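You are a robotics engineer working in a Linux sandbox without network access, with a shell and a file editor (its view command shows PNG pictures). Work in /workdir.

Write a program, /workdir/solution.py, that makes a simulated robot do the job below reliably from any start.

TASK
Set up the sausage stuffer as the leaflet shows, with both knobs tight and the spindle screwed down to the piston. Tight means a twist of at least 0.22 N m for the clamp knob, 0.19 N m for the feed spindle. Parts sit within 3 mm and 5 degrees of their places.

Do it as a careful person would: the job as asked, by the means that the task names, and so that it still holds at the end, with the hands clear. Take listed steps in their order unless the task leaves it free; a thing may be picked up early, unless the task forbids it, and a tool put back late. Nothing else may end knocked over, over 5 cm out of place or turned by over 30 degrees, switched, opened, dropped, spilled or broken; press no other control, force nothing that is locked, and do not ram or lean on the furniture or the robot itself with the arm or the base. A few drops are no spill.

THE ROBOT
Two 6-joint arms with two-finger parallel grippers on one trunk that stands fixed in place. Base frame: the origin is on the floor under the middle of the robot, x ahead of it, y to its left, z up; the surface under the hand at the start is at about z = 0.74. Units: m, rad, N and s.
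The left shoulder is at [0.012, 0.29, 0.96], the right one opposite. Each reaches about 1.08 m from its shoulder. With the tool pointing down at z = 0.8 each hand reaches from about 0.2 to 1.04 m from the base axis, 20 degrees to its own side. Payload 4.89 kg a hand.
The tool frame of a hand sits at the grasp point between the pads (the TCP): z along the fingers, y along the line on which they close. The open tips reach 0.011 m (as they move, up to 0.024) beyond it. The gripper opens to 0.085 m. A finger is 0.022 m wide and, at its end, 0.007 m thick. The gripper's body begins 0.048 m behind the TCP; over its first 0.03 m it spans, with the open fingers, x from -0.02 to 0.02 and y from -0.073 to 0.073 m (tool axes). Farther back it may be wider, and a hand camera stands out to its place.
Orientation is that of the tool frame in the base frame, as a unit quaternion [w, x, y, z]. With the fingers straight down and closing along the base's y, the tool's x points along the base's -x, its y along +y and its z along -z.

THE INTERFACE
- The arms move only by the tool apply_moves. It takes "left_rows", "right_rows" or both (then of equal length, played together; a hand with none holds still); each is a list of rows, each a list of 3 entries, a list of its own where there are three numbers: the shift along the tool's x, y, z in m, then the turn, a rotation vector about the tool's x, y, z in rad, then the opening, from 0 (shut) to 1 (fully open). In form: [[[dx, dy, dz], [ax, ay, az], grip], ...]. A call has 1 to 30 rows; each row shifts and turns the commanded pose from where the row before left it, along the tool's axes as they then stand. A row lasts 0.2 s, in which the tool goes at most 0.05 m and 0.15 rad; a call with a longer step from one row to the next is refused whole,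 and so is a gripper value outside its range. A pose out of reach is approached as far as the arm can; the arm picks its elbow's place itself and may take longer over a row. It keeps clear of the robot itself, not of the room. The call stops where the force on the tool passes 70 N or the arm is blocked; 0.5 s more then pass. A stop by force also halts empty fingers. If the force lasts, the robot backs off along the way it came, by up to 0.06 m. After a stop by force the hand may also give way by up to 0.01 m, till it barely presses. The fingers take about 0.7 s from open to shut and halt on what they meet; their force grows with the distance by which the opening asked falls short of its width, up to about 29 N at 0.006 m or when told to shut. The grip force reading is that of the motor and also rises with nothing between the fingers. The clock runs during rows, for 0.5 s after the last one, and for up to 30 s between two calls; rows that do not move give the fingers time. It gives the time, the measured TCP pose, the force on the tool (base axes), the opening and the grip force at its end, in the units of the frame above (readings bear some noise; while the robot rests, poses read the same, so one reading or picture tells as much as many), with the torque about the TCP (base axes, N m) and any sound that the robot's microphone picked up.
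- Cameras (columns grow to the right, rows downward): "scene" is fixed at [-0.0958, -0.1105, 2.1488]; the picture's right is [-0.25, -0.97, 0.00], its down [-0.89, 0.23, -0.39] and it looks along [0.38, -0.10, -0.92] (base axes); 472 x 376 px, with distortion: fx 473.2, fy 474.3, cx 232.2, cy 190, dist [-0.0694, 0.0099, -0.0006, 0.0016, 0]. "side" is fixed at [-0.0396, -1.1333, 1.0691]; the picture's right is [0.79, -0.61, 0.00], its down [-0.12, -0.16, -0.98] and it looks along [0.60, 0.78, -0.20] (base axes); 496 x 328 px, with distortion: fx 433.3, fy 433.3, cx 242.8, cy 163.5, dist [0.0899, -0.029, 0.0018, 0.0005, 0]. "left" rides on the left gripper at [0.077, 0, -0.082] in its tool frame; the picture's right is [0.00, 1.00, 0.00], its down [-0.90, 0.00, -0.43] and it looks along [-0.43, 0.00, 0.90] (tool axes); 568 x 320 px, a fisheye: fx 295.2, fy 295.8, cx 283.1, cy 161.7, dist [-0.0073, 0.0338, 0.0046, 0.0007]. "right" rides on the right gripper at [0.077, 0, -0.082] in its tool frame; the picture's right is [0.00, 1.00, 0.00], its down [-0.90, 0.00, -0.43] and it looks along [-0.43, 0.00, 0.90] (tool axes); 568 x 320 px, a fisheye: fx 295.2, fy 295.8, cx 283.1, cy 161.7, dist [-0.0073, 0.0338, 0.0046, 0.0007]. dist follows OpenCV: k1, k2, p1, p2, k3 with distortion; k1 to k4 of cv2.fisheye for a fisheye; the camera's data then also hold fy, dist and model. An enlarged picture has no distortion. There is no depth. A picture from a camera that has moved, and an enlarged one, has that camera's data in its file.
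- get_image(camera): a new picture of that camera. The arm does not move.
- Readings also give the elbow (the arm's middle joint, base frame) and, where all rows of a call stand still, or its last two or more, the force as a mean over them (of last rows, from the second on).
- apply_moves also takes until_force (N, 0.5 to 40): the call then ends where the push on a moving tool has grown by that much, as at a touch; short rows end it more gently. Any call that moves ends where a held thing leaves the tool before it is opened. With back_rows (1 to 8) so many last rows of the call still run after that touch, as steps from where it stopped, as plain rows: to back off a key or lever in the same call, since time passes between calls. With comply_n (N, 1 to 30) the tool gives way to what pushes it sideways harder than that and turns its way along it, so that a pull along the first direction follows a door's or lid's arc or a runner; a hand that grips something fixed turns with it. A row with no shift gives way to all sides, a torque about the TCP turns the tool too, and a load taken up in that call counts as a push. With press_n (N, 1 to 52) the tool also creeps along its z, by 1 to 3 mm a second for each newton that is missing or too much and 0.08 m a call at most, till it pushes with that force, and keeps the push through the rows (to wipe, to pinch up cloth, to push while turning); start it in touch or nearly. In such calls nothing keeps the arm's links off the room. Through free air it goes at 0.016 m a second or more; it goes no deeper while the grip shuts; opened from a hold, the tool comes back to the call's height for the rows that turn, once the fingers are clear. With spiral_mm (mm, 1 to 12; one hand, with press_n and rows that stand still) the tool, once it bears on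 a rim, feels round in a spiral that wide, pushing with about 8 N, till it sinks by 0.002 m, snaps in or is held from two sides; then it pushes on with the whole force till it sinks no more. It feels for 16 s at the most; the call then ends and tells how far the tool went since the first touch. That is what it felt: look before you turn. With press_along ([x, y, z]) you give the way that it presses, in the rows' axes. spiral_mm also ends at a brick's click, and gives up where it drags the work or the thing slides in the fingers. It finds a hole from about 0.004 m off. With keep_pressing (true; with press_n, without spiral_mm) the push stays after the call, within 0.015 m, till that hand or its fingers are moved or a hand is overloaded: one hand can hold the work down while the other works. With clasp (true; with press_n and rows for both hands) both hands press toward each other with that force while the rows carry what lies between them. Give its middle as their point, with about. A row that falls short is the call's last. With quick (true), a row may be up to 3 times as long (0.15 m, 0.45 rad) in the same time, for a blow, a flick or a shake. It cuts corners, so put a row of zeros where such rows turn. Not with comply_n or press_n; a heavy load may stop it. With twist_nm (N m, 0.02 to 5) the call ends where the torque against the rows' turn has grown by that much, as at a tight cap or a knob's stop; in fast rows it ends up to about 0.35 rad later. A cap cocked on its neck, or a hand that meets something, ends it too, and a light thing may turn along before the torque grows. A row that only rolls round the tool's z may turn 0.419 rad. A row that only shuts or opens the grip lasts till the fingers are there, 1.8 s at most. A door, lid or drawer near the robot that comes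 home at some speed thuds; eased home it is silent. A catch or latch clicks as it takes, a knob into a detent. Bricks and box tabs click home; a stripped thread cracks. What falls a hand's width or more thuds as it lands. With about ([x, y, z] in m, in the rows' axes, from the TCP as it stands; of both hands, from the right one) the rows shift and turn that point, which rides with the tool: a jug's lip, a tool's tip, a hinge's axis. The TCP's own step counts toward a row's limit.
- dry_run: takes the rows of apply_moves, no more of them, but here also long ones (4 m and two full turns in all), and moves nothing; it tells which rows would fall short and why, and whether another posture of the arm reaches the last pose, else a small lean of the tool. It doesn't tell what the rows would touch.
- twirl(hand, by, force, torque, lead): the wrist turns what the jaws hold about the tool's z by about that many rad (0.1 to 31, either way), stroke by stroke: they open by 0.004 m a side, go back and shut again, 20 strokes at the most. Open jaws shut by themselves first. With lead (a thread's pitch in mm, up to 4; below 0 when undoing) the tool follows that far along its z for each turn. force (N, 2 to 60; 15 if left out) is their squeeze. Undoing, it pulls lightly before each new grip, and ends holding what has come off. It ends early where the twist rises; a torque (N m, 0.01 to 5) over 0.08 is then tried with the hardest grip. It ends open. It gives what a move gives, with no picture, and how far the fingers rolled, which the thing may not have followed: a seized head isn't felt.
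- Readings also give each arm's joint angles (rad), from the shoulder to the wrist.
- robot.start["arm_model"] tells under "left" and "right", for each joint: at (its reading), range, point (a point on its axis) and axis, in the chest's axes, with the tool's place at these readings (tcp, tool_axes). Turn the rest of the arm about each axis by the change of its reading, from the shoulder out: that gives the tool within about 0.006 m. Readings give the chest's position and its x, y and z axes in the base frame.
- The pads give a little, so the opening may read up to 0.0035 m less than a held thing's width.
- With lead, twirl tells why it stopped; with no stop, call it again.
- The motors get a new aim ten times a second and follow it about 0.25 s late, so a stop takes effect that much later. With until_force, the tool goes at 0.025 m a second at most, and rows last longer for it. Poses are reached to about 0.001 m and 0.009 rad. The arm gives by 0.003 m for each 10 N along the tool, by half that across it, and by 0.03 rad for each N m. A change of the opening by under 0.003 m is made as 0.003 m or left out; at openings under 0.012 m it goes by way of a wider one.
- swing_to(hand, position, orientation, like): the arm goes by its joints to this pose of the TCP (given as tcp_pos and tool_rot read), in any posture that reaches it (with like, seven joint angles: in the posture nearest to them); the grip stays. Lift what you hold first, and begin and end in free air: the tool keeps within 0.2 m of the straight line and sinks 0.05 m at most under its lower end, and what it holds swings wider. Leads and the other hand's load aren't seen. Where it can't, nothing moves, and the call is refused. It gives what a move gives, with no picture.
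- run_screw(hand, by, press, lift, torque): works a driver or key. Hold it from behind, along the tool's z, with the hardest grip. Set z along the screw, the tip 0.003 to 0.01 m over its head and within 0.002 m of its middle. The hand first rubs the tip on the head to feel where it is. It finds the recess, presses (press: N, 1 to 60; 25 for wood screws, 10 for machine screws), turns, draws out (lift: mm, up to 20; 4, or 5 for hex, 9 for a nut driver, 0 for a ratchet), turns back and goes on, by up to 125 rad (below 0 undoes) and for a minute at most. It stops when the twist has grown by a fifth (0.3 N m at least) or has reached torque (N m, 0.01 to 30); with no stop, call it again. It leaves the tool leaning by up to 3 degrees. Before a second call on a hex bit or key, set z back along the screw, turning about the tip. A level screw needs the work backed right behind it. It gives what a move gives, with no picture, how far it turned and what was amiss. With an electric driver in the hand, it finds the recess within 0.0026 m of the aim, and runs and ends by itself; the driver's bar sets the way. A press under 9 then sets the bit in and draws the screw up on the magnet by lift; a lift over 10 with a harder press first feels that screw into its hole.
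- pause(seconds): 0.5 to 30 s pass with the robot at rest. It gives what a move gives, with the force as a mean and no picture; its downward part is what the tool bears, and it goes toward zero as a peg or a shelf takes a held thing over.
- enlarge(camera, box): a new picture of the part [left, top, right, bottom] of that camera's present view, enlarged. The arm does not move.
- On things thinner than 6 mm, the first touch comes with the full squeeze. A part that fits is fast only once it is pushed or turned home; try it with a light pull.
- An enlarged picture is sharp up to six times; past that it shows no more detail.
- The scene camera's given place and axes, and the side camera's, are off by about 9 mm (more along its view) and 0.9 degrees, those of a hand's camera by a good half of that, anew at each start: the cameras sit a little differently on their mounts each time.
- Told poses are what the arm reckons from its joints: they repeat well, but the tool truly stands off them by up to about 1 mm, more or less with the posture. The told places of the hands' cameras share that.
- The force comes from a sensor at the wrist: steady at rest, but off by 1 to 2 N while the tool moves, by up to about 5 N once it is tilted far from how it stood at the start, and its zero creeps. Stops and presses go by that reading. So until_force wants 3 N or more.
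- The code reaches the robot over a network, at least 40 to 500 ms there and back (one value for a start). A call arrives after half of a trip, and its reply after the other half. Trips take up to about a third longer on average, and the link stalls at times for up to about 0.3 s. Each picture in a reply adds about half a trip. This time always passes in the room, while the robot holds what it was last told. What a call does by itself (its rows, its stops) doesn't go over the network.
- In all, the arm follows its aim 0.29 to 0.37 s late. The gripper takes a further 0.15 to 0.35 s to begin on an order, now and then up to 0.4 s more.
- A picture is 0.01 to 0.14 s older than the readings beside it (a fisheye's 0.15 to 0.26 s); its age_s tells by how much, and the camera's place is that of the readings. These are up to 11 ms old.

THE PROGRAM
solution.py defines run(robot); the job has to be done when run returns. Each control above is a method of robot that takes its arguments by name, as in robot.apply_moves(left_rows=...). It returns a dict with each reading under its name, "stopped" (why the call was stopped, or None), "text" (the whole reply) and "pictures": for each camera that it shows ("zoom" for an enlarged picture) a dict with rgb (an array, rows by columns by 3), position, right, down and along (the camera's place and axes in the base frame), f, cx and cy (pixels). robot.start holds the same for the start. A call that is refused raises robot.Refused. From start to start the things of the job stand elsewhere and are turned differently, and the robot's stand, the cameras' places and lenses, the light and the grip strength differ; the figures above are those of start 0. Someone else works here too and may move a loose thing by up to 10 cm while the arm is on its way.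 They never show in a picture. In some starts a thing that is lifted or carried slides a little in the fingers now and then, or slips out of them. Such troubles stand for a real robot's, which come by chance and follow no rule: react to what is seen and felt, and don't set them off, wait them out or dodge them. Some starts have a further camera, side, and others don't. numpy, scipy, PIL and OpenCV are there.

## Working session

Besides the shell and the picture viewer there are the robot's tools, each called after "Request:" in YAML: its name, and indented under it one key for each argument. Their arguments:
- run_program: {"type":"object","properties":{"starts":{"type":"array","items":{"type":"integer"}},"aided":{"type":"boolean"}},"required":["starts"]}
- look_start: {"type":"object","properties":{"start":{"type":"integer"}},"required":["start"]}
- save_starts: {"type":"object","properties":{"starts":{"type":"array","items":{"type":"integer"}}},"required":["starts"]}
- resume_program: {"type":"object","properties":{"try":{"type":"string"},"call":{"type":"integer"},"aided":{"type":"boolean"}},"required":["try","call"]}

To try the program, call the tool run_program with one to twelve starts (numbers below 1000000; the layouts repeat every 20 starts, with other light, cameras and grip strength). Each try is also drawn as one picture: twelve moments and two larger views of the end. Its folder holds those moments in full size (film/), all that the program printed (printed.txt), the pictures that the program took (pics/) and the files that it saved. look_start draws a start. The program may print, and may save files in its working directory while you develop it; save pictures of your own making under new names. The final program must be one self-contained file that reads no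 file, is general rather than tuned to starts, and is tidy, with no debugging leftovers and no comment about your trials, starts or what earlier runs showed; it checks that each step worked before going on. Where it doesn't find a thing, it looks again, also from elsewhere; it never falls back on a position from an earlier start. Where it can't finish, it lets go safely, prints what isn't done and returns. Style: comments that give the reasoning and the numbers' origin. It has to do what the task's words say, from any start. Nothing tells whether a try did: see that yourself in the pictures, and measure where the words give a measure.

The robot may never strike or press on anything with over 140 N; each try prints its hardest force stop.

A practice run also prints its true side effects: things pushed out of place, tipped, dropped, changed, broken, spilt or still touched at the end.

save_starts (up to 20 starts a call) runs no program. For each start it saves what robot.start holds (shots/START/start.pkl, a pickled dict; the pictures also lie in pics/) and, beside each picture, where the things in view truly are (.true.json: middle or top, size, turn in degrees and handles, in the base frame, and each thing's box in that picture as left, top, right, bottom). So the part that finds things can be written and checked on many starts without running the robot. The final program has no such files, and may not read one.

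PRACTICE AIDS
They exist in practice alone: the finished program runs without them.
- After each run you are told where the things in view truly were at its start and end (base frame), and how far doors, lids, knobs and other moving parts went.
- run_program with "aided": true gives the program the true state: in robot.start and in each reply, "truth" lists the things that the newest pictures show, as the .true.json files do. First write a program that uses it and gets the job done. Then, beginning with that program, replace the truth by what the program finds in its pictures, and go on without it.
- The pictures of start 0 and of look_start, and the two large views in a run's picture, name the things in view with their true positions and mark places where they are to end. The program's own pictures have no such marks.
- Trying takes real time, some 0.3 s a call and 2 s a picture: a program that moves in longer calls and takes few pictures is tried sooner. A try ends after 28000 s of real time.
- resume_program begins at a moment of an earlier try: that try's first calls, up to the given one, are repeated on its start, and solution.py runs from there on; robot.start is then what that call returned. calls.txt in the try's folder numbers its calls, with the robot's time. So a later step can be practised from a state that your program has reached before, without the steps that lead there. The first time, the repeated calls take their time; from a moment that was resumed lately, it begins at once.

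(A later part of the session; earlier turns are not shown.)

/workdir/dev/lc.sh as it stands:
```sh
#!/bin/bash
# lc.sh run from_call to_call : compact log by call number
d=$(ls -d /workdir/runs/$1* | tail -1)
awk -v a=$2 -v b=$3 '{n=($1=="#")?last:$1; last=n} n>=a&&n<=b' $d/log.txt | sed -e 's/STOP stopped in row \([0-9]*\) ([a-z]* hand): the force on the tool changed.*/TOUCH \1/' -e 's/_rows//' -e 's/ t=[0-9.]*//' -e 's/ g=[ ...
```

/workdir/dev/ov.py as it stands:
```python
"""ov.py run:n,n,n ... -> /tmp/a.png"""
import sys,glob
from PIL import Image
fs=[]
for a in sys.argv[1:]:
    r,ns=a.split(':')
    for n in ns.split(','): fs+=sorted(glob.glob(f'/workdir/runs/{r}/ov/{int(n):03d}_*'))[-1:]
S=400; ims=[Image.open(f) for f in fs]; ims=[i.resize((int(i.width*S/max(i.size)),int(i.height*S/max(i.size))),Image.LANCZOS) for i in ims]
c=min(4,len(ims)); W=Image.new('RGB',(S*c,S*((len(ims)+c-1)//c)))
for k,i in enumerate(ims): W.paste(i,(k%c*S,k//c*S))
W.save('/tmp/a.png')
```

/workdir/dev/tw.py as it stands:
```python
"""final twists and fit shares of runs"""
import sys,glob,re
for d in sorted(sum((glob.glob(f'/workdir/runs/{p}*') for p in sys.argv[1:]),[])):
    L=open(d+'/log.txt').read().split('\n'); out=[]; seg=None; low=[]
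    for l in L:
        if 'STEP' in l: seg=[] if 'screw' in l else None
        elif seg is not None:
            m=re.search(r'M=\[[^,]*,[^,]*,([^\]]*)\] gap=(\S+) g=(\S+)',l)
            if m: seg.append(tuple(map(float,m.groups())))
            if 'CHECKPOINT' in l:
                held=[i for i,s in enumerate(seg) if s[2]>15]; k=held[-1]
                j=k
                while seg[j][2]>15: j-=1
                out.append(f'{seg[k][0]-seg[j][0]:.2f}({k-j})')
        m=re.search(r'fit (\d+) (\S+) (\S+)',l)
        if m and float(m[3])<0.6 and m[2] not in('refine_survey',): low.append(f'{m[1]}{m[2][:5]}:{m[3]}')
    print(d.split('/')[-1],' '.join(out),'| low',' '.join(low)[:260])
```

Request:
run_program:
  starts: [60,61,62,63,64,65,66,67,68,69,70,71]
  aided: true

```text
start 60: the program ran to its end; ended at 1015 s after 458 calls; force stops 0; side effects: none; picture: runs/034_start60/film.png
truly, at the start (base frame, m): stuffer frame middle [0.484, -0.242, 0.834], turned 177.0 degrees; stuffing horn middle [0.328, -0.534, 0.753], turned -136.0 degrees; filled barrel middle [0.449, -0.044, 0.79], turned -145.0 degrees; piston middle [0.674, -0.023, 0.756], turned 47.0 degrees; bridge middle [0.417, 0.116, 0.747], turned 37.0 degrees; clamp knob middle [0.48, -0.534, 0.75], turned 2.0 degrees; clamp knob middle [0.318, -0.238, 0.75], turned -114.0 degrees; feed spindle middle [0.35, -0.424, 0.766], turned -168.0 degrees; leaflet middle [0.74, -0.588, 0.873], turned -92.0 degrees; drying board middle [0.436, -0.427, 0.759], turned -97.0 degrees
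truly, at the end (base frame, m): stuffer frame middle [0.484, -0.242, 0.834], turned 177.0 degrees; stuffing horn middle [0.491, -0.121, 0.774], turned 177.0 degrees; filled barrel middle [0.484, -0.247, 0.842], turned -169.0 degrees; piston middle [0.484, -0.247, 0.88], turned 22.0 degrees; bridge middle [0.484, -0.248, 0.909], turned -3.0 degrees; clamp knob middle [0.554, -0.251, 0.926], turned 164.0 degrees; clamp knob middle [0.414, -0.243, 0.926], turned 21.0 degrees; feed spindle middle [0.484, -0.248, 0.951], turned -32.0 degrees
131 Try 1: the piston slipped out of the right hand.

start 61: the program ran to its end; ended at 1332 s after 591 calls; force stops 0; side effects: none; picture: runs/034_start61/film.png
truly, at the start (base frame, m): stuffer frame middle [0.608, 0.093, 0.834], turned 167.0 degrees; stuffing horn middle [0.409, -0.116, 0.757], turned 38.0 degrees; filled barrel middle [0.407, 0.009, 0.79], turned -92.0 degrees; piston middle [0.543, 0.388, 0.756], turned -89.0 degrees; bridge middle [0.393, 0.251, 0.747], turned -112.0 degrees; clamp knob middle [0.666, -0.345, 0.75], turned 65.0 degrees; clamp knob middle [0.636, -0.069, 0.75], turned 67.0 degrees; feed spindle middle [0.388, -0.388, 0.752], turned 63.0 degrees; drying board middle [0.5, -0.17, 0.759], turned -90.0 degrees; leaflet middle [0.877, -0.233, 0.873], turned -85.0 degrees
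truly, at the end (base frame, m): stuffer frame middle [0.608, 0.093, 0.834], turned 167.0 degrees; stuffing horn middle [0.636, 0.211, 0.774], turned 167.0 degrees; filled barrel middle [0.607, 0.088, 0.842], turned -86.0 degrees; piston middle [0.607, 0.088, 0.88], turned -110.0 degrees; bridge middle [0.608, 0.089, 0.909], turned 167.0 degrees; clamp knob middle [0.675, 0.072, 0.926], turned -144.0 degrees; clamp knob middle [0.539, 0.104, 0.926], turned -117.0 degrees; feed spindle middle [0.608, 0.089, 0.951], turned -3.0 degrees
60 Try 1: the horn slipped out of the right hand.
177 Try 2: the horn does not go into its place.
267 Try 1: the piston slipped out of the left hand.

start 62: the program ran to its end; ended at 988 s after 469 calls; force stops 0; side effects: none; picture: runs/034_start62/film.png
truly, at the start (base frame, m): stuffer frame middle [0.611, 0.13, 0.834], turned -8.0 degrees; stuffing horn middle [0.448, -0.008, 0.753], turned -86.0 degrees; filled barrel middle [0.791, 0.251, 0.79], turned -71.0 degrees; piston middle [0.724, 0.482, 0.756], turned 35.0 degrees; bridge middle [0.583, 0.36, 0.747], turned 115.0 degrees; clamp knob middle [0.615, -0.019, 0.75], turned 70.0 degrees; clamp knob middle [0.643, -0.249, 0.75], turned -114.0 degrees; feed spindle middle [0.71, -0.095, 0.755], turned 24.0 degrees; drying board middle [0.6, -0.12, 0.759], turned -90.0 degrees
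truly, at the end (base frame, m): stuffer frame middle [0.611, 0.13, 0.834], turned -8.0 degrees; stuffing horn middle [0.595, 0.01, 0.774], turned -8.0 degrees; filled barrel middle [0.612, 0.135, 0.842], turned -99.0 degrees; piston middle [0.612, 0.135, 0.88], turned 4.0 degrees; bridge middle [0.612, 0.135, 0.909], turned 172.0 degrees; clamp knob middle [0.681, 0.125, 0.926], turned -45.0 degrees; clamp knob middle [0.543, 0.145, 0.926], turned 67.0 degrees; feed spindle middle [0.612, 0.135, 0.951], turned 4.0 degrees
108 Try 1: the barrel slipped out of the left hand.

start 63: the program ran to its end; ended at 1012 s after 486 calls; force stops 0; side effects: none; picture: runs/034_start63/film.png
truly, at the start (base frame, m): stuffer frame middle [0.619, 0.063, 0.834], turned -91.0 degrees; stuffing horn middle [0.595, -0.279, 0.762], turned -115.0 degrees; filled barrel middle [0.454, -0.06, 0.79], turned 44.0 degrees; piston middle [0.456, 0.079, 0.756], turned 144.0 degrees; bridge middle [0.75, 0.007, 0.747], turned -93.0 degrees; clamp knob middle [0.412, -0.305, 0.75], turned 9.0 degrees; clamp knob middle [0.757, -0.252, 0.75], turned 68.0 degrees; feed spindle middle [0.61, -0.09, 0.752], turned -121.0 degrees; drying board middle [0.598, -0.269, 0.759], turned -97.0 degrees
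truly, at the end (base frame, m): stuffer frame middle [0.62, 0.064, 0.834], turned -91.0 degrees; stuffing horn middle [0.499, 0.066, 0.774], turned -91.0 degrees; filled barrel middle [0.626, 0.064, 0.842], turned 54.0 degrees; piston middle [0.625, 0.063, 0.88], turned 133.0 degrees; bridge middle [0.625, 0.063, 0.909], turned -92.0 degrees; clamp knob middle [0.623, -0.007, 0.926], turned -176.0 degrees; clamp knob middle [0.626, 0.133, 0.926], turned -130.0 degrees; feed spindle middle [0.625, 0.063, 0.951], turned -23.0 degrees
55 Try 1: the piston slipped out of the left hand.

start 64: the program ran to its end; ended at 1061 s after 454 calls; force stops 0; side effects: none; picture: runs/034_start64/film.png
truly, at the start (base frame, m): stuffer frame middle [0.806, 0.016, 0.834], turned -107.0 degrees; stuffing horn middle [0.617, -0.302, 0.753], turned -88.0 degrees; filled barrel middle [0.565, 0.124, 0.79], turned -165.0 degrees; piston middle [0.87, 0.279, 0.756], turned 158.0 degrees; bridge middle [0.642, 0.29, 0.747], turned -97.0 degrees; clamp knob middle [0.714, -0.353, 0.75], turned -68.0 degrees; clamp knob middle [0.486, -0.256, 0.75], turned -177.0 degrees; feed spindle middle [0.558, -0.026, 0.752], turned 163.0 degrees; drying board middle [0.65, -0.22, 0.759], turned -90.0 degrees
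truly, at the end (base frame, m): stuffer frame middle [0.782, 0.03, 0.834], turned -107.0 degrees; stuffing horn middle [0.667, 0.066, 0.774], turned -107.0 degrees; filled barrel middle [0.788, 0.028, 0.842], turned -132.0 degrees; piston middle [0.787, 0.028, 0.88], turned 111.0 degrees; bridge middle [0.787, 0.029, 0.909], turned 73.0 degrees; clamp knob middle [0.766, -0.038, 0.926], turned 77.0 degrees; clamp knob middle [0.808, 0.095, 0.926], turned 9.0 degrees; feed spindle middle [0.787, 0.029, 0.951], turned -21.0 degrees

start 65: the program ran to its end; ended at 968 s after 447 calls; force stops 0; side effects: none; picture: runs/034_start65/film.png
truly, at the start (base frame, m): stuffer frame middle [0.72, -0.008, 0.834], turned -6.0 degrees; stuffing horn middle [0.742, -0.166, 0.763], turned -79.0 degrees; filled barrel middle [0.779, 0.181, 0.79], turned -91.0 degrees; piston middle [0.655, 0.28, 0.756], turned 55.0 degrees; bridge middle [0.543, 0.031, 0.747], turned -91.0 degrees; clamp knob middle [0.487, -0.285, 0.75], turned -62.0 degrees; clamp knob middle [0.512, -0.114, 0.75], turned 40.0 degrees; feed spindle middle [0.663, -0.356, 0.752], turned 62.0 degrees; drying board middle [0.712, -0.196, 0.759], turned -92.0 degrees; leaflet middle [0.999, -0.238, 0.873], turned -78.0 degrees
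truly, at the end (base frame, m): stuffer frame middle [0.72, -0.008, 0.834], turned -6.0 degrees; stuffing horn middle [0.708, -0.129, 0.774], turned -6.0 degrees; filled barrel middle [0.721, -0.003, 0.842], turned -116.0 degrees; piston middle [0.721, -0.003, 0.88], turned 29.0 degrees; bridge middle [0.72, -0.003, 0.909], turned -5.0 degrees; clamp knob middle [0.65, 0.004, 0.926], turned 93.0 degrees; clamp knob middle [0.79, -0.01, 0.926], turned -179.0 degrees; feed spindle middle [0.72, -0.003, 0.951], turned -16.0 degrees

start 66: the program ran to its end; ended at 1076 s after 432 calls; force stops 0; side effects: none; picture: runs/034_start66/film.png
truly, at the start (base frame, m): stuffer frame middle [0.561, 0.054, 0.834], turned 5.0 degrees; stuffing horn middle [0.652, -0.138, 0.761], turned 50.0 degrees; filled barrel middle [0.759, 0.135, 0.79], turned 73.0 degrees; piston middle [0.571, 0.237, 0.756], turned 106.0 degrees; bridge middle [0.546, 0.405, 0.747], turned -32.0 degrees; clamp knob middle [0.541, -0.196, 0.75], turned -106.0 degrees; clamp knob middle [0.519, -0.128, 0.75], turned -16.0 degrees; feed spindle middle [0.771, -0.081, 0.755], turned -156.0 degrees; drying board middle [0.699, -0.154, 0.759], turned -99.0 degrees
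truly, at the end (base frame, m): stuffer frame middle [0.561, 0.054, 0.834], turned 5.0 degrees; stuffing horn middle [0.571, -0.066, 0.774], turned 5.0 degrees; filled barrel middle [0.56, 0.059, 0.842], turned 58.0 degrees; piston middle [0.56, 0.059, 0.88], turned 92.0 degrees; bridge middle [0.56, 0.06, 0.909], turned 5.0 degrees; clamp knob middle [0.63, 0.066, 0.926], turned 55.0 degrees; clamp knob middle [0.49, 0.053, 0.926], turned 146.0 degrees; feed spindle middle [0.56, 0.06, 0.951], turned -6.0 degrees
84 Try 1: the barrel was moved.

start 67: the program ran to its end; ended at 1042 s after 472 calls; force stops 0; side effects: none; picture: runs/034_start67/film.png
truly, at the start (base frame, m): stuffer frame middle [0.782, 0.029, 0.834], turned 3.0 degrees; stuffing horn middle [0.669, -0.443, 0.753], turned 153.0 degrees; filled barrel middle [0.574, -0.09, 0.79], turned 65.0 degrees; piston middle [0.771, 0.273, 0.756], turned -74.0 degrees; bridge middle [0.596, 0.282, 0.747], turned 28.0 degrees; clamp knob middle [0.765, -0.493, 0.75], turned -38.0 degrees; clamp knob middle [0.878, -0.208, 0.75], turned -162.0 degrees; feed spindle middle [0.752, -0.178, 0.752], turned -78.0 degrees; drying board middle [0.7, -0.245, 0.759], turned -90.0 degrees
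truly, at the end (base frame, m): stuffer frame middle [0.757, 0.041, 0.834], turned 0.0 degrees; stuffing horn middle [0.757, -0.08, 0.774], turned 0.0 degrees; filled barrel middle [0.757, 0.046, 0.842], turned 84.0 degrees; piston middle [0.757, 0.046, 0.88], turned -94.0 degrees; bridge middle [0.758, 0.046, 0.909], turned 0.0 degrees; clamp knob middle [0.687, 0.045, 0.926], turned 141.0 degrees; clamp knob middle [0.827, 0.046, 0.926], turned 7.0 degrees; feed spindle middle [0.758, 0.046, 0.951], turned -10.0 degrees
365 Try 1: the spindle slipped out of the right hand.

start 68: the program ran to its end; ended at 1055 s after 445 calls; force stops 0; side effects: none; picture: runs/034_start68/film.png
truly, at the start (base frame, m): stuffer frame middle [0.734, -0.016, 0.834], turned -176.0 degrees; stuffing horn middle [0.655, -0.432, 0.753], turned 141.0 degrees; filled barrel middle [0.735, 0.183, 0.79], turned -23.0 degrees; piston middle [0.84, 0.362, 0.756], turned 66.0 degrees; bridge middle [0.518, 0.01, 0.747], turned -16.0 degrees; clamp knob middle [0.51, -0.132, 0.75], turned 3.0 degrees; clamp knob middle [0.803, -0.196, 0.75], turned 129.0 degrees; feed spindle middle [0.515, -0.392, 0.752], turned 93.0 degrees; drying board middle [0.65, -0.27, 0.759], turned -90.0 degrees
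truly, at the end (base frame, m): stuffer frame middle [0.734, -0.016, 0.834], turned -176.0 degrees; stuffing horn middle [0.726, 0.105, 0.774], turned -176.0 degrees; filled barrel middle [0.734, -0.021, 0.842], turned -39.0 degrees; piston middle [0.734, -0.021, 0.88], turned 50.0 degrees; bridge middle [0.734, -0.021, 0.909], turned 4.0 degrees; clamp knob middle [0.664, -0.025, 0.926], turned 121.0 degrees; clamp knob middle [0.804, -0.016, 0.926], turned -101.0 degrees; feed spindle middle [0.734, -0.021, 0.951], turned -5.0 degrees

start 69: the program ran to its end; ended at 1171 s after 575 calls; force stops 0; side effects: none; picture: runs/034_start69/film.png
truly, at the start (base frame, m): stuffer frame middle [0.611, -0.055, 0.834], turned -76.0 degrees; stuffing horn middle [0.701, -0.216, 0.755], turned 85.0 degrees; filled barrel middle [0.803, 0.044, 0.79], turned -43.0 degrees; piston middle [0.7, 0.354, 0.756], turned 118.0 degrees; bridge middle [0.601, 0.217, 0.747], turned 89.0 degrees; clamp knob middle [0.731, -0.383, 0.75], turned -40.0 degrees; clamp knob middle [0.673, -0.491, 0.75], turned 92.0 degrees; feed spindle middle [0.855, -0.118, 0.752], turned -124.0 degrees; drying board middle [0.58, -0.268, 0.759], turned -94.0 degrees; leaflet middle [0.897, -0.483, 0.873], turned -93.0 degrees
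truly, at the end (base frame, m): stuffer frame middle [0.611, -0.055, 0.834], turned -76.0 degrees; stuffing horn middle [0.494, -0.083, 0.774], turned -76.0 degrees; filled barrel middle [0.616, -0.054, 0.842], turned -59.0 degrees; piston middle [0.616, -0.054, 0.88], turned 81.0 degrees; bridge middle [0.617, -0.054, 0.909], turned 103.0 degrees; clamp knob middle [0.633, -0.122, 0.926], turned 131.0 degrees; clamp knob middle [0.6, 0.014, 0.926], turned -93.0 degrees; feed spindle middle [0.617, -0.054, 0.951], turned -28.0 degrees
148 Try 1: the fingers met something on their way to the bridge.
170 Try 2: the bridge slipped out of the left hand.
202 Try 3: the bridge slipped out of the left hand.
224 Try 4: the bridge slipped out of the left hand.
291 Try 1: the knob slipped out of the right hand.

start 70: the program ran to its end; ended at 1057 s after 462 calls; force stops 0; side effects: none; picture: runs/034_start70/film.png
truly, at the start (base frame, m): stuffer frame middle [0.432, 0.066, 0.834], turned -93.0 degrees; stuffing horn middle [0.624, 0.096, 0.753], turned 77.0 degrees; filled barrel middle [0.591, 0.292, 0.79], turned -107.0 degrees; piston middle [0.506, 0.487, 0.756], turned 174.0 degrees; bridge middle [0.425, 0.237, 0.747], turned -9.0 degrees; clamp knob middle [0.553, -0.233, 0.75], turned -122.0 degrees; clamp knob middle [0.348, -0.263, 0.75], turned 52.0 degrees; feed spindle middle [0.641, -0.033, 0.752], turned 80.0 degrees; drying board middle [0.5, -0.12, 0.759], turned -90.0 degrees; leaflet middle [0.867, -0.219, 0.873], turned -99.0 degrees
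truly, at the end (base frame, m): stuffer frame middle [0.432, 0.066, 0.834], turned -93.0 degrees; stuffing horn middle [0.312, 0.073, 0.774], turned -93.0 degrees; filled barrel middle [0.438, 0.066, 0.842], turned -160.0 degrees; piston middle [0.438, 0.066, 0.88], turned 96.0 degrees; bridge middle [0.438, 0.066, 0.909], turned -93.0 degrees; clamp knob middle [0.434, -0.004, 0.926], turned 49.0 degrees; clamp knob middle [0.441, 0.136, 0.926], turned -114.0 degrees; feed spindle middle [0.438, 0.066, 0.951], turned -23.0 degrees
124 Try 1: the piston slipped out of the left hand.

start 71: the program ran to its end; ended at 1072 s after 446 calls; force stops 0; side effects: none; picture: runs/034_start71/film.png
truly, at the start (base frame, m): stuffer frame middle [0.56, -0.004, 0.834], turned -177.0 degrees; stuffing horn middle [0.78, -0.089, 0.753], turned 89.0 degrees; filled barrel middle [0.787, 0.127, 0.79], turned 25.0 degrees; piston middle [0.714, 0.314, 0.756], turned 107.0 degrees; bridge middle [0.514, 0.185, 0.747], turned 172.0 degrees; clamp knob middle [0.463, -0.359, 0.75], turned 177.0 degrees; clamp knob middle [0.77, -0.309, 0.75], turned -110.0 degrees; feed spindle middle [0.668, -0.473, 0.752], turned 116.0 degrees; drying board middle [0.6, -0.22, 0.759], turned -90.0 degrees; leaflet middle [0.997, -0.214, 0.873], turned -85.0 degrees
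truly, at the end (base frame, m): stuffer frame middle [0.56, -0.004, 0.834], turned -177.0 degrees; stuffing horn middle [0.555, 0.117, 0.774], turned -177.0 degrees; filled barrel middle [0.561, -0.009, 0.842], turned 8.0 degrees; piston middle [0.561, -0.009, 0.88], turned 70.0 degrees; bridge middle [0.562, -0.01, 0.909], turned -178.0 degrees; clamp knob middle [0.631, -0.006, 0.926], turned 11.0 degrees; clamp knob middle [0.491, -0.012, 0.926], turned 53.0 degrees; feed spindle middle [0.562, -0.01, 0.951], turned -27.0 degrees
```

```bash
cd /workdir && python3 dev/tw.py 034 2>&1 | cut -c1-200; W=150 dev/lc.sh 034_start69 136 226 | cut -c1-150 | grep -v "mv left=3 \|mv left=5 " | head -90
```

```text
034_start60 0.48(10) 0.40(6) 0.29(7) | low 157measu:0.55 157measu:0.49 219measu:0.41 219measu:0.42 449check:0.59 452inspe:0.5
034_start61 0.39(8) 0.38(11) 0.29(6) | low 63check:0.16 289measu:0.53 289measu:0.53 423measu:0.59 500measu:0.33 585inspe:0.49
034_start62 0.38(9) 0.38(10) 0.26(7) | low 111check:0.1 117check:0.51 228measu:0.59 304measu:0.33 304measu:0.33 378measu:0.25 463inspe:0.44
034_start63 0.46(11) 0.40(10) 0.25(7) | low 86check:0.55 86check:0.58 91measu:0.54 182measu:0.58 182measu:0.56 392measu:0.56 465sight:0.53 480inspe:0.43 483inspe:0.59
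034_start64 0.46(10) 0.51(10) 0.28(8) | low 142measu:0.57 359measu:0.26 448inspe:0.42 451inspe:0.55
034_start65 0.52(9) 0.40(9) 0.30(7) | low 146measu:0.46 146measu:0.45 357measu:0.33 441inspe:0.52
034_start66 0.39(11) 0.35(11) 0.29(7) | low 81check:0.02 131measu:0.59 131measu:0.59 254measu:0.54 254measu:0.54 259measu:0.32 259measu:0.32 322check:0.57 339measu:0.52 426inspe:0.45 428inspe:0.56
034_start67 0.42(9) 0.47(11) 0.24(6) | low 213measu:0.57 213measu:0.57 294measu:0.54 294measu:0.52 381measu:0.5 466inspe:0.52 469inspe:0.59
034_start68 0.44(9) 0.36(11) 0.27(5) | low 354measu:0.26 439inspe:0.51 442inspe:0.59
034_start69 0.37(10) 0.39(10) 0.27(8) | low 151check:0.46 205check:0.0 317measu:0.51 317measu:0.46 408measu:0.49 408measu:0.5 481measu:0.43 553sight:0.52 566check:0.58 569inspe:0.41
034_start70 0.37(7) 0.39(13) 0.27(7) | low 127check:0.07 156measu:0.58 210measu:0.52 210measu:0.55 219measu:0.26 219measu:0.26 292measu:0.41 292measu:0.39 368measu:0.32 441sight:0.51 453check:0.53 456
034_start71 0.43(10) 0.37(9) 0.27(7) | low 143measu:0.55 143measu:0.52 354measu:0.34 437check:0.59 440inspe:0.47
138 pause seconds=0.5 p=[0.4199,-0.5989,1.2007] F=[-0.78,-0.68,-0.05] M=[0.11,-0.12,0.01] gap=0.0296 q6=-0.801  
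   # CHECKPOINT 4 138
   # STEP fitting the bridge
140 mv left=19 p=[0.602,0.217,0.906] F=[0.28,-0.08,0.2] M=[0.04,0.06,0.0] gap=0.0853 q6=-0.239  
   # fit 141 check 1.0 d [0.43, -0.65, -0.08, 0.0, -0.0, 0.07]
143 mv left=14 p=[0.601,0.2171,0.8163] F=[0.17,0.08,0.28] M=[-0.01,-0.01,0.0] gap=0.0847 q6=-1.456  
   # fit 144 check 1.0 d [-0.27, 0.49, -0.24, 0.0, -0.05, 0.02]
   # fit 144 check 0.99 d [0.17, -0.12, -0.0, -0.05, -0.09, 0.01]
146 mv left=13 until_force=6 p=[0.6021,0.2171,0.7738] F=[0.4,0.4,0.5] M=[-0.06,0.03,0.01] gap=0.0539 q6=-1.456 TOUCH 11
148 mv left=6 p=[0.6013,0.2176,0.8141] F=[0.2,0.3,-0.1] M=[-0.04,0.04,0.0] gap=0.0539 q6=-1.456  
   # PRINT Try 1: the fingers met something on their way to the bridge.
150 mv left=14 p=[0.6003,0.2179,0.9067] F=[-0.08,0.28,-0.13] M=[-0.05,0.0,0.01] gap=0.0853 q6=-0.232  
   # fit 151 check 0.46 d [-5.01, 12.61, 9.96, -178.8, 0.28, 0.45]
153 mv left=9 p=[0.6019,0.2183,1.0472] F=[0.08,0.25,0.12] M=[-0.03,0.01,0.0] gap=0.0853 q6=-0.236  
156 mv left=9 p=[0.5893,0.2713,0.9066] F=[0.22,0.13,0.37] M=[0.01,0.02,0.0] gap=0.0847 q6=-0.251  
   # fit 157 check 1.0 d [-0.17, 0.6, 0.33, 4.42, -0.05, -0.0]
159 mv left=17 p=[0.5892,0.2712,0.9062] F=[0.35,-0.1,0.29] M=[0.01,0.04,0.01] gap=0.0853 q6=-1.815  
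   # fit 160 check 0.99 d [0.02, 0.27, -0.28, 0.37, -0.1, 0.0]
   # fit 160 check 1.0 d [0.01, -0.07, -0.34, -0.09, 0.01, 0.01]
162 mv left=8 p=[0.5898,0.2708,0.8156] F=[0.2,0.24,0.28] M=[-0.03,0.04,0.01] gap=0.0847 q6=-1.552  
   # fit 163 check 1.0 d [-0.2, 0.21, -0.34, -0.32, -0.08, -0.02]
   # fit 163 check 0.99 d [0.15, -0.22, -0.33, -0.37, 0.01, 0.02]
165 mv left=12 until_force=6 p=[0.5877,0.2712,0.7655] F=[0.1,0.3,0.6] M=[-0.04,0.02,0.02] gap=0.0539 q6=-1.552  
167 mv left=9 p=[0.5875,0.2712,0.8157] F=[0.04,0.27,-2.26] M=[-0.04,0.01,0.01] gap=0.0339 q6=-1.552  
   # fit 168 measure_hold 0.99 d [-0.2, -0.49, 0.45, 0.93, -0.07, -0.04]
   # fit 168 measure_hold 0.99 d [-0.0, -0.11, -0.0, -0.17, 0.0, -0.0]
170 mv left=23 p=[0.5889,0.2485,0.9803] F=[0.3,0.5,-0.1] M=[-0.06,0.04,0.0] gap=0.0 q6=-1.491 STOP stopped in row 10 (left hand): the held thing left 
   # PRINT Try 2: the bridge slipped out of the left hand.
172 mv left=17 p=[0.4201,0.3257,1.2] F=[0.0,0.25,-0.11] M=[-0.02,0.02,-0.01] gap=0.0 q6=-0.117  
173 mv left=14 p=[0.7702,0.3408,1.199] F=[-0.21,0.05,0.26] M=[0.0,-0.07,0.0] gap=0.0 q6=-0.073  
176 mv left=12 p=[0.5302,0.3411,1.1995] F=[0.04,0.2,0.03] M=[-0.05,0.01,0.0] gap=0.0 q6=-0.124  
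179 mv right=19 p=[0.7693,-0.1994,1.2007] F=[-0.44,-0.28,-0.16] M=[0.04,-0.08,0.01] gap=0.0296 q6=0.12  
182 mv right=11 p=[0.5298,-0.201,1.1998] F=[-0.63,-0.85,-0.06] M=[0.12,-0.08,0.0] gap=0.0296 q6=0.175  
186 mv right=16 p=[0.4208,-0.5997,1.2005] F=[-0.27,-0.6,0.2] M=[0.06,-0.02,0.0] gap=0.0296 q6=-0.798  
188 mv left=13 p=[0.5882,0.2707,0.9047] F=[0.24,0.41,0.36] M=[-0.07,0.0,0.01] gap=0.0853 q6=-0.246  
   # fit 189 check 1.0 d [0.27, 1.82, 2.08, 7.8, -0.45, 0.07]
191 mv left=17 p=[0.5872,0.2703,0.907] F=[0.05,0.19,0.33] M=[-0.03,-0.03,0.01] gap=0.0853 q6=-1.817  
   # fit 192 check 1.0 d [-0.08, 0.6, -0.25, 0.61, -0.13, -0.03]
   # fit 192 check 0.99 d [0.09, -0.11, -0.11, 0.02, -0.04, 0.03]
194 mv left=8 p=[0.5879,0.2703,0.8163] F=[0.11,0.07,0.02] M=[-0.01,0.01,0.0] gap=0.0853 q6=-1.552  
   # fit 195 check 1.0 d [-0.12, -0.22, -0.56, -0.64, -0.02, -0.03]
   # fit 195 check 0.99 d [0.09, 0.19, -0.29, 0.73, -0.02, 0.02]
197 mv left=12 until_force=6 p=[0.5872,0.2704,0.7667] F=[-0.1,0.4,0.2] M=[-0.04,-0.01,0.02] gap=0.0545 q6=-1.552  
199 mv left=9 p=[0.5869,0.2711,0.8164] F=[0.21,0.35,-2.2] M=[-0.05,0.03,0.01] gap=0.0339 q6=-1.552  
   # fit 200 measure_hold 1.0 d [-0.05, -0.18, 0.35, 0.24, -0.12, 0.05]
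   # fit 200 measure_hold 1.0 d [-0.0, -0.12, -0.0, -0.36, 0.01, -0.0]
202 mv left=23 p=[0.587,0.2706,0.9761] F=[0.0,0.4,0.1] M=[-0.05,-0.01,0.01] gap=0.0 q6=-1.552 STOP stopped in row 8 (left hand): the held thing left t
   # PRINT Try 3: the bridge slipped out of the left hand.
204 mv left=15 p=[0.5871,0.2704,0.9071] F=[0.07,0.05,0.2] M=[-0.01,0.0,0.01] gap=0.0853 q6=-0.248  
   # fit 205 check 0.0 d [-0.01, -0.05, -0.14, -0.41, 0.09, -0.0]
207 mv left=9 p=[0.5865,0.2705,1.047] F=[-0.13,0.23,0.17] M=[-0.04,0.0,-0.01] gap=0.0853 q6=-0.248  
210 mv left=10 p=[0.5104,0.2669,0.9061] F=[-0.03,0.35,0.1] M=[-0.04,-0.01,0.0] gap=0.0853 q6=-0.281  
   # fit 211 check 1.0 d [-0.12, -0.02, 0.06, -0.93, 0.06, -0.02]
213 mv left=17 p=[0.5105,0.267,0.9071] F=[0.07,0.07,-0.28] M=[0.03,0.01,0.02] gap=0.0853 q6=-1.857  
   # fit 214 check 1.0 d [-0.04, -0.06, 1.62, 3.73, -0.34, -0.05]
   # fit 214 check 0.99 d [-0.02, 0.22, 1.12, -0.34, 0.49, 0.02]
216 mv left=8 p=[0.5159,0.2389,0.817] F=[0.03,0.29,0.16] M=[-0.04,-0.02,0.01] gap=0.0853 q6=-1.388  
   # fit 217 check 1.0 d [0.2, -0.16, 1.5, -2.53, -0.16, 0.04]
   # fit 217 check 0.97 d [-0.15, 0.05, 0.87, 0.43, 0.12, -0.01]
219 mv left=12 until_force=6 p=[0.513,0.2395,0.7671] F=[-0.1,0.5,0.3] M=[-0.05,-0.03,0.01] gap=0.0539 q6=-1.375  
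221 mv left=9 p=[0.5124,0.2396,0.817] F=[-0.13,0.14,-2.48] M=[-0.09,-0.03,0.0] gap=0.0339 q6=-1.384  
   # fit 222 measure_hold 0.99 d [-0.03, -0.21, 0.95, 0.37, -0.21, 0.31]
   # fit 222 measure_hold 1.0 d [0.0, -0.12, 0.0, -0.26, 0.0, 0.03]
224 mv left=30 p=[0.5129,0.2395,0.8682] F=[-0.2,0.1,-0.6] M=[0.0,-0.05,0.02] gap=0.0 q6=-1.384 STOP stopped in row 3 (left hand): the held thing left 
   # PRINT Try 4: the bridge slipped out of the left hand.
226 mv left=17 p=[0.4199,0.3262,1.1997] F=[-0.09,0.18,-0.32] M=[0.0,0.03,0.01] gap=0.0 q6=-0.115  
```

```bash
cd /workdir && W=150 dev/lc.sh 034_start61 58 112 | cut -c1-150 | grep -v "mv right=3 \|mv right=5 " | head -70; python3 dev/ov.py 034_start61:69,72,75,80,83,89,91,97
```

```text
60 mv right=30 p=[0.3969,-0.0997,0.9351] F=[0.1,0.1,-0.8] M=[0.0,0.02,0.01] gap=0.0 q6=1.368 STOP stopped in row 5 (right hand): the held thing left t
   # PRINT Try 1: the horn slipped out of the right hand.
62 mv right=17 p=[0.4091,-0.116,0.9174] F=[0.19,-0.15,-0.31] M=[0.02,0.04,0.0] gap=0.0853 q6=-0.29  
   # fit 63 check 0.16 d [-1.76, -0.54, 0.58, -3.52, 6.96, 0.15]
65 mv right=9 p=[0.4089,-0.1163,1.0578] F=[-0.05,-0.2,-0.56] M=[0.0,0.01,-0.01] gap=0.0853 q6=-0.29  
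68 mv right=9 p=[0.3693,-0.071,0.911] F=[0.33,-0.2,-0.28] M=[0.07,0.02,0.0] gap=0.0853 q6=-0.3  
   # fit 69 check 1.0 d [0.07, -0.34, -0.55, -0.56, -0.21, -0.15]
71 mv right=17 p=[0.368,-0.071,0.9137] F=[0.04,-0.02,-0.45] M=[0.01,-0.01,0.01] gap=0.0853 q6=1.281  
   # fit 72 check 1.0 d [-0.52, -1.0, 0.69, 0.63, 0.15, 0.69]
   # fit 72 check 1.0 d [0.02, -0.35, -0.22, -0.09, 0.01, 0.15]
74 mv right=21 p=[0.419,-0.6001,1.2002] F=[0.12,-0.38,-0.44] M=[0.06,0.01,0.0] gap=0.0853 q6=-0.803  
76 mv left=21 p=[0.368,-0.0708,0.9128] F=[0.18,-0.31,0.63] M=[-0.01,0.01,0.01] gap=0.0853 q6=-0.232  
   # fit 77 check 1.0 d [-0.27, -0.48, 0.48, 0.35, 0.21, -0.5]
79 mv left=17 p=[0.3685,-0.0713,0.913] F=[0.06,-0.12,0.37] M=[0.03,0.0,0.0] gap=0.0853 q6=-1.803  
   # fit 80 check 0.97 d [-0.26, -1.55, -0.22, -0.68, 0.09, 0.87]
   # fit 80 check 0.98 d [0.3, -0.19, 0.29, 0.61, -0.12, -1.07]
82 mv left=18 p=[0.3991,-0.1018,0.8143] F=[-0.55,-1.09,-0.13] M=[0.12,-0.12,-0.08] gap=0.0853 q6=-0.061  
   # fit 83 check 0.98 d [-0.19, -1.04, -0.73, -0.28, 0.04, 0.67]
   # fit 83 check 0.96 d [0.16, 0.11, 0.74, 0.45, -0.05, -0.57]
84 mv left=5 p=[0.396,-0.0991,0.8048] F=[-0.23,-1.37,-0.21] M=[0.21,-0.07,-0.08] gap=0.0375 q6=-0.049  
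85 mv left=12 until_force=6 p=[0.3841,-0.0856,0.7693] F=[0.2,-0.8,0.5] M=[0.05,-0.03,-0.04] gap=0.0375 q6=-0.051  
86 mv left=3 p=[0.384,-0.0856,0.7693] F=[-0.02,-0.84,0.1] M=[0.09,-0.02,-0.04] gap=0.0164 q6=-0.051  
87 mv left=9 p=[0.3844,-0.0862,0.8195] F=[-0.45,-0.94,-0.77] M=[0.12,-0.06,-0.12] gap=0.0164 q6=-0.051  
   # fit 88 measure_hold 0.91 d [1.23, -0.14, 1.54, 2.3, -0.91, 1.11]
   # fit 88 measure_hold 0.97 d [-0.16, -1.04, 0.01, -2.92, 0.24, -1.11]
90 mv left=30 p=[0.6418,0.2303,0.9377] F=[-0.1,-0.1,0.9] M=[0.11,-0.01,0.03] gap=0.0161 q6=1.262  
91 mv left=6 p=[0.6415,0.2307,0.8423] F=[0.05,-0.16,0.53] M=[0.16,-0.01,0.04] gap=0.0161 q6=1.26  
   # fit 92 measure_hold 0.79 d [-1.24, -0.01, 0.26, 0.23, 0.53, 0.04]
   # fit 92 measure_hold 0.79 d [0.58, -0.21, -0.05, -0.56, -0.57, -0.23]
   # fit 93 sight_frame 0.99 d [-0.04, 0.08, -0.47, -0.05, -0.03, 0.31]
94 mv left=3 p=[0.6409,0.2315,0.8328] F=[-0.07,-0.38,0.95] M=[0.19,-0.03,0.06] gap=0.0161 q6=1.264  
95 mv left=8 p=[0.6408,0.2314,0.8329] F=[-0.12,-0.53,0.6] M=[0.12,-0.01,0.04] gap=0.0161 q6=1.264  
96 mv left=8 p=[0.6405,0.2312,0.8329] F=[-0.13,-0.22,0.78] M=[0.12,0.0,0.03] gap=0.0161 q6=1.264  
97 mv left=14 until_force=4 p=[0.6406,0.2312,0.8253] F=[0.2,0.2,0.6] M=[0.07,0.01,0.02] gap=0.0161 q6=1.264  
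98 mv left=23 until_force=6 p=[0.6415,0.2314,0.8153] F=[1.4,2.7,1.9] M=[0.13,-0.08,0.07] gap=0.0161 q6=1.264 TOUCH 9
   # fit 99 measure_hold 0.8 d [1.06, 0.01, -0.54, -0.06, 0.14, -0.32]
   # fit 99 measure_hold 0.8 d [0.11, -0.03, -0.02, -0.1, -0.09, -0.05]
100 mv left=11 p=[0.6406,0.2303,0.8408] F=[-0.21,-0.16,0.24] M=[0.13,-0.05,0.04] gap=0.0161 q6=1.262  
   # fit 101 measure_hold 0.81 d [-0.23, -0.02, 0.22, -0.06, -0.41, -0.06]
   # fit 101 measure_hold 0.81 d [0.06, -0.35, 0.12, -1.0, -0.26, -0.41]
   # fit 102 sight_frame 0.99 d [-0.1, 0.01, 0.02, -0.04, -0.03, -0.02]
103 mv left=3 p=[0.6395,0.231,0.8321] F=[-0.05,-0.41,1.13] M=[0.15,0.01,0.0] gap=0.0161 q6=1.244  
104 mv left=8 p=[0.6402,0.23,0.8322] F=[-0.1,-0.52,1.19] M=[0.16,0.0,0.03] gap=0.0161 q6=1.246  
105 mv left=8 p=[0.64,0.2303,0.8324] F=[-0.16,-0.5,0.9] M=[0.18,0.0,0.03] gap=0.0161 q6=1.246  
106 mv left=8 p=[0.6408,0.2311,0.8321] F=[0.04,-0.42,0.92] M=[0.18,0.0,0.01] gap=0.0161 q6=1.244  
107 mv left=8 p=[0.6403,0.2307,0.832] F=[-0.08,-0.17,0.96] M=[0.11,0.0,0.03] gap=0.0161 q6=1.246  
108 mv left=14 until_force=4 p=[0.6403,0.2312,0.8237] F=[0.2,0.1,1.5] M=[0.02,-0.03,0.09] gap=0.0161 q6=1.251  
109 mv left=23 until_force=6 p=[0.6416,0.2312,0.816] F=[2.8,1.2,-0.8] M=[0.28,-0.22,0.21] gap=0.0161 q6=1.26 TOUCH 9
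   # fit 110 measure_hold 0.85 d [-0.61, -0.01, -0.02, -0.14, 1.4, -0.18]
   # fit 110 measure_hold 0.84 d [0.13, -0.49, 0.18, -1.35, -0.46, -0.58]
111 mv left=11 p=[0.641,0.2307,0.8415] F=[-0.26,-0.36,0.38] M=[0.14,-0.01,0.01] gap=0.0161 q6=1.25  
   # fit 112 measure_hold 0.8 d [0.52, 0.03, -0.43, 0.13, -0.19, 0.07]
   # fit 112 measure_hold 0.83 d [-0.04, 0.6, -0.13, 1.64, 0.27, 0.65]
   # fit 113 sight_frame 0.99 d [0.07, -0.13, -0.05, -0.02, -0.03, -0.04]
```

```bash
cd /workdir && python3 dev/ov.py 034_start61:83,88,92,99,110,101,121,179; W=150 dev/lc.sh 034_start61 112 260 | grep -A2 "until_force=6" | grep -v "^--" | cut -c1-150 | grep -v "measure_hold 0.[0-9]* d \[-\?0\.[0-9]*, -\?0\.[1-9]" | head -50; W=150 dev/lc.sh 034_start61 175 215 | cut -c1-150 | head -40
```

```text
118 mv left=23 until_force=6 p=[0.6421,0.2326,0.8166] F=[-0.2,-0.2,1.0] M=[0.13,-0.04,0.04] gap=0.0161 q6=1.253 TOUCH 8
   # fit 119 measure_hold 0.79 d [-1.38, -0.0, 0.34, -0.1, 3.78, -0.18]
128 mv left=23 until_force=6 p=[0.6395,0.2311,0.8217] F=[0.1,0.6,1.0] M=[0.2,-0.02,0.03] gap=0.0155 q6=1.285 TOUCH 6
   # fit 129 measure_hold 0.82 d [-0.33, -0.03, -0.01, -0.08, 1.73, 0.3]
136 mv left=23 until_force=6 p=[0.6399,0.2295,0.816] F=[-0.1,-0.3,1.0] M=[0.07,-0.12,0.11] gap=0.0155 q6=1.304 TOUCH 9
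   # fit 137 measure_hold 0.87 d [0.32, -0.03, -0.07, -0.05, -0.14, 0.03]
153 mv left=23 until_force=6 p=[0.637,0.2324,0.8092] F=[1.2,-0.9,0.8] M=[0.16,0.12,0.39] gap=0.0164 q6=1.299 TOUCH 13
   # fit 154 measure_hold 0.92 d [-4.37, 0.02, 0.05, -0.12, 11.79, -1.23]
164 mv left=23 until_force=6 p=[0.6335,0.2278,0.8222] F=[2.3,2.1,1.2] M=[-0.01,0.0,0.15] gap=0.0164 q6=1.375 TOUCH 6
   # fit 165 measure_hold 0.95 d [-0.8, -0.02, -0.32, -0.02, 2.36, -0.03]
175 mv left=23 until_force=6 p=[0.6349,0.2264,0.8217] F=[0.3,2.4,0.6] M=[0.17,0.11,0.0] gap=0.0161 q6=1.396 TOUCH 6
   # fit 176 measure_hold 0.98 d [-0.85, 0.01, -0.1, -0.02, 2.21, 0.34]
212 mv left=12 until_force=6 p=[0.7284,0.3017,0.7702] F=[0.4,-0.5,1.3] M=[0.08,0.07,0.01] gap=0.0381 q6=2.95  
213 mv left=3 p=[0.7284,0.3016,0.7703] F=[0.24,-0.26,1.16] M=[0.06,0.03,0.01] gap=0.0192 q6=2.95  
214 mv left=9 p=[0.7282,0.3019,0.8206] F=[0.15,-0.1,0.06] M=[0.06,0.04,-0.01] gap=0.0192 q6=2.95  
226 mv left=23 until_force=6 p=[0.6332,0.2007,0.7914] F=[0.3,-0.2,0.4] M=[0.05,-0.01,-0.01] gap=0.0192 q6=1.496 TOUCH 21
   # fit 227 measure_hold 0.85 d [-0.54, -0.02, 0.38, 0.05, 1.4, 0.04]
240 mv left=12 until_force=6 p=[0.4287,0.0448,0.8418] F=[0.2,0.3,0.9] M=[-0.03,0.03,0.01] gap=0.0236 q6=0.012  
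241 mv left=3 p=[0.4286,0.0448,0.8418] F=[0.05,-0.57,1.07] M=[0.06,0.01,0.07] gap=0.004 q6=0.014  
242 mv left=9 p=[0.4289,0.0447,0.8914] F=[-0.08,-0.12,-6.05] M=[0.25,-0.13,0.0] gap=0.004 q6=0.016  
175 mv left=23 until_force=6 p=[0.6349,0.2264,0.8217] F=[0.3,2.4,0.6] M=[0.17,0.11,0.0] gap=0.0161 q6=1.396 TOUCH 6
   # fit 176 measure_hold 0.98 d [-0.85, 0.01, -0.1, -0.02, 2.21, 0.34]
   # fit 176 measure_hold 0.97 d [-0.0, 0.66, -0.06, 1.83, 0.07, 0.12]
177 mv left=9 p=[0.6342,0.2253,0.8399] F=[-0.12,0.0,0.64] M=[0.03,0.07,-0.02] gap=0.0161 q6=1.4  
   # PRINT Try 2: the horn does not go into its place.
   # fit 178 measure_hold 0.98 d [0.07, 0.01, 0.01, -0.03, -0.18, 0.08]
   # fit 178 measure_hold 0.98 d [-0.0, 0.11, -0.01, 0.32, 0.02, 0.01]
180 mv left=27 p=[0.7072,0.3124,0.8071] F=[0.53,-0.3,0.7] M=[0.05,0.05,0.02] gap=0.0161 q6=2.836  
181 mv left=21 until_force=4 p=[0.706,0.3124,0.78] F=[0.4,-0.4,0.4] M=[0.08,0.05,0.0] gap=0.0161 q6=2.836 TOUCH 19
182 mv left=3 p=[0.706,0.3124,0.7801] F=[0.22,-0.04,0.82] M=[-0.01,0.04,0.0] gap=0.0295 q6=2.836  
183 mv left=6 p=[0.7057,0.313,0.8252] F=[0.0,-0.2,0.3] M=[0.03,0.02,-0.01] gap=0.0295 q6=2.836  
185 mv left=30 p=[0.4206,0.4679,1.2012] F=[0.7,-0.4,0.3] M=[0.08,0.08,0.0] gap=0.0295 q6=-0.504  
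186 mv left=1 p=[0.4207,0.4679,1.2011] F=[0.48,-0.37,0.32] M=[0.08,0.05,0.0] gap=0.0295 q6=-0.504  
187 mv left=15 p=[0.7698,0.3397,1.1998] F=[0.17,-0.29,0.66] M=[-0.05,0.06,0.02] gap=0.0295 q6=-0.075  
190 mv left=11 p=[0.5304,0.3406,1.2002] F=[0.08,-0.23,0.29] M=[0.11,0.04,-0.01] gap=0.0295 q6=-0.115  
193 mv right=19 p=[0.7699,-0.1993,1.2001] F=[-0.25,-0.25,0.06] M=[0.04,-0.02,0.0] gap=0.0853 q6=0.119  
196 mv right=11 p=[0.5296,-0.2006,1.1999] F=[-0.13,-0.14,-0.36] M=[0.01,0.02,0.02] gap=0.0853 q6=0.175  
200 mv right=16 p=[0.4183,-0.5995,1.1991] F=[-0.02,-0.21,-0.33] M=[-0.01,0.03,0.0] gap=0.0853 q6=-0.805  
202 mv left=14 p=[0.7197,0.3009,0.9137] F=[0.39,-0.33,0.49] M=[0.06,-0.02,0.0] gap=0.0853 q6=-0.206  
   # fit 203 check 1.0 d [-0.84, -1.8, -0.27, -0.9, -0.07, -0.6]
205 mv left=17 p=[0.719,0.3035,0.9143] F=[0.33,-0.39,0.49] M=[0.03,0.03,0.01] gap=0.0853 q6=-1.768  
   # fit 206 check 1.0 d [0.2, -1.24, 0.27, -0.19, -0.05, -0.17]
   # fit 206 check 1.0 d [-0.19, -0.56, 0.09, 0.22, 0.05, 0.21]
208 mv left=30 p=[0.7232,0.3027,0.8356] F=[0.5,0.1,0.5] M=[-0.02,0.06,0.0] gap=0.0853 q6=2.142  
209 mv left=9 p=[0.7245,0.3033,0.8195] F=[0.21,-0.16,0.64] M=[-0.04,0.02,0.01] gap=0.0853 q6=2.95  
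   # fit 210 check 1.0 d [-0.61, -0.69, 0.22, 0.41, 0.02, -0.07]
   # fit 210 check 0.94 d [0.46, -0.42, -0.03, -0.15, 0.04, 0.47]
211 mv left=5 p=[0.7251,0.3026,0.8091] F=[0.3,0.08,0.98] M=[0.03,0.05,0.03] gap=0.0381 q6=2.948  
212 mv left=12 until_force=6 p=[0.7284,0.3017,0.7702] F=[0.4,-0.5,1.3] M=[0.08,0.07,0.01] gap=0.0381 q6=2.95  
213 mv left=3 p=[0.7284,0.3016,0.7703] F=[0.24,-0.26,1.16] M=[0.06,0.03,0.01] gap=0.0192 q6=2.95  
214 mv left=9 p=[0.7282,0.3019,0.8206] F=[0.15,-0.1,0.06] M=[0.06,0.04,-0.01] gap=0.0192 q6=2.95  
   # fit 215 measure_hold 0.9 d [-0.07, 0.01, 1.14, 0.3, -0.26, 0.4]
   # fit 215 measure_hold 0.89 d [-0.0, 0.04, 0.01, 0.15, -0.01, 0.0]
```

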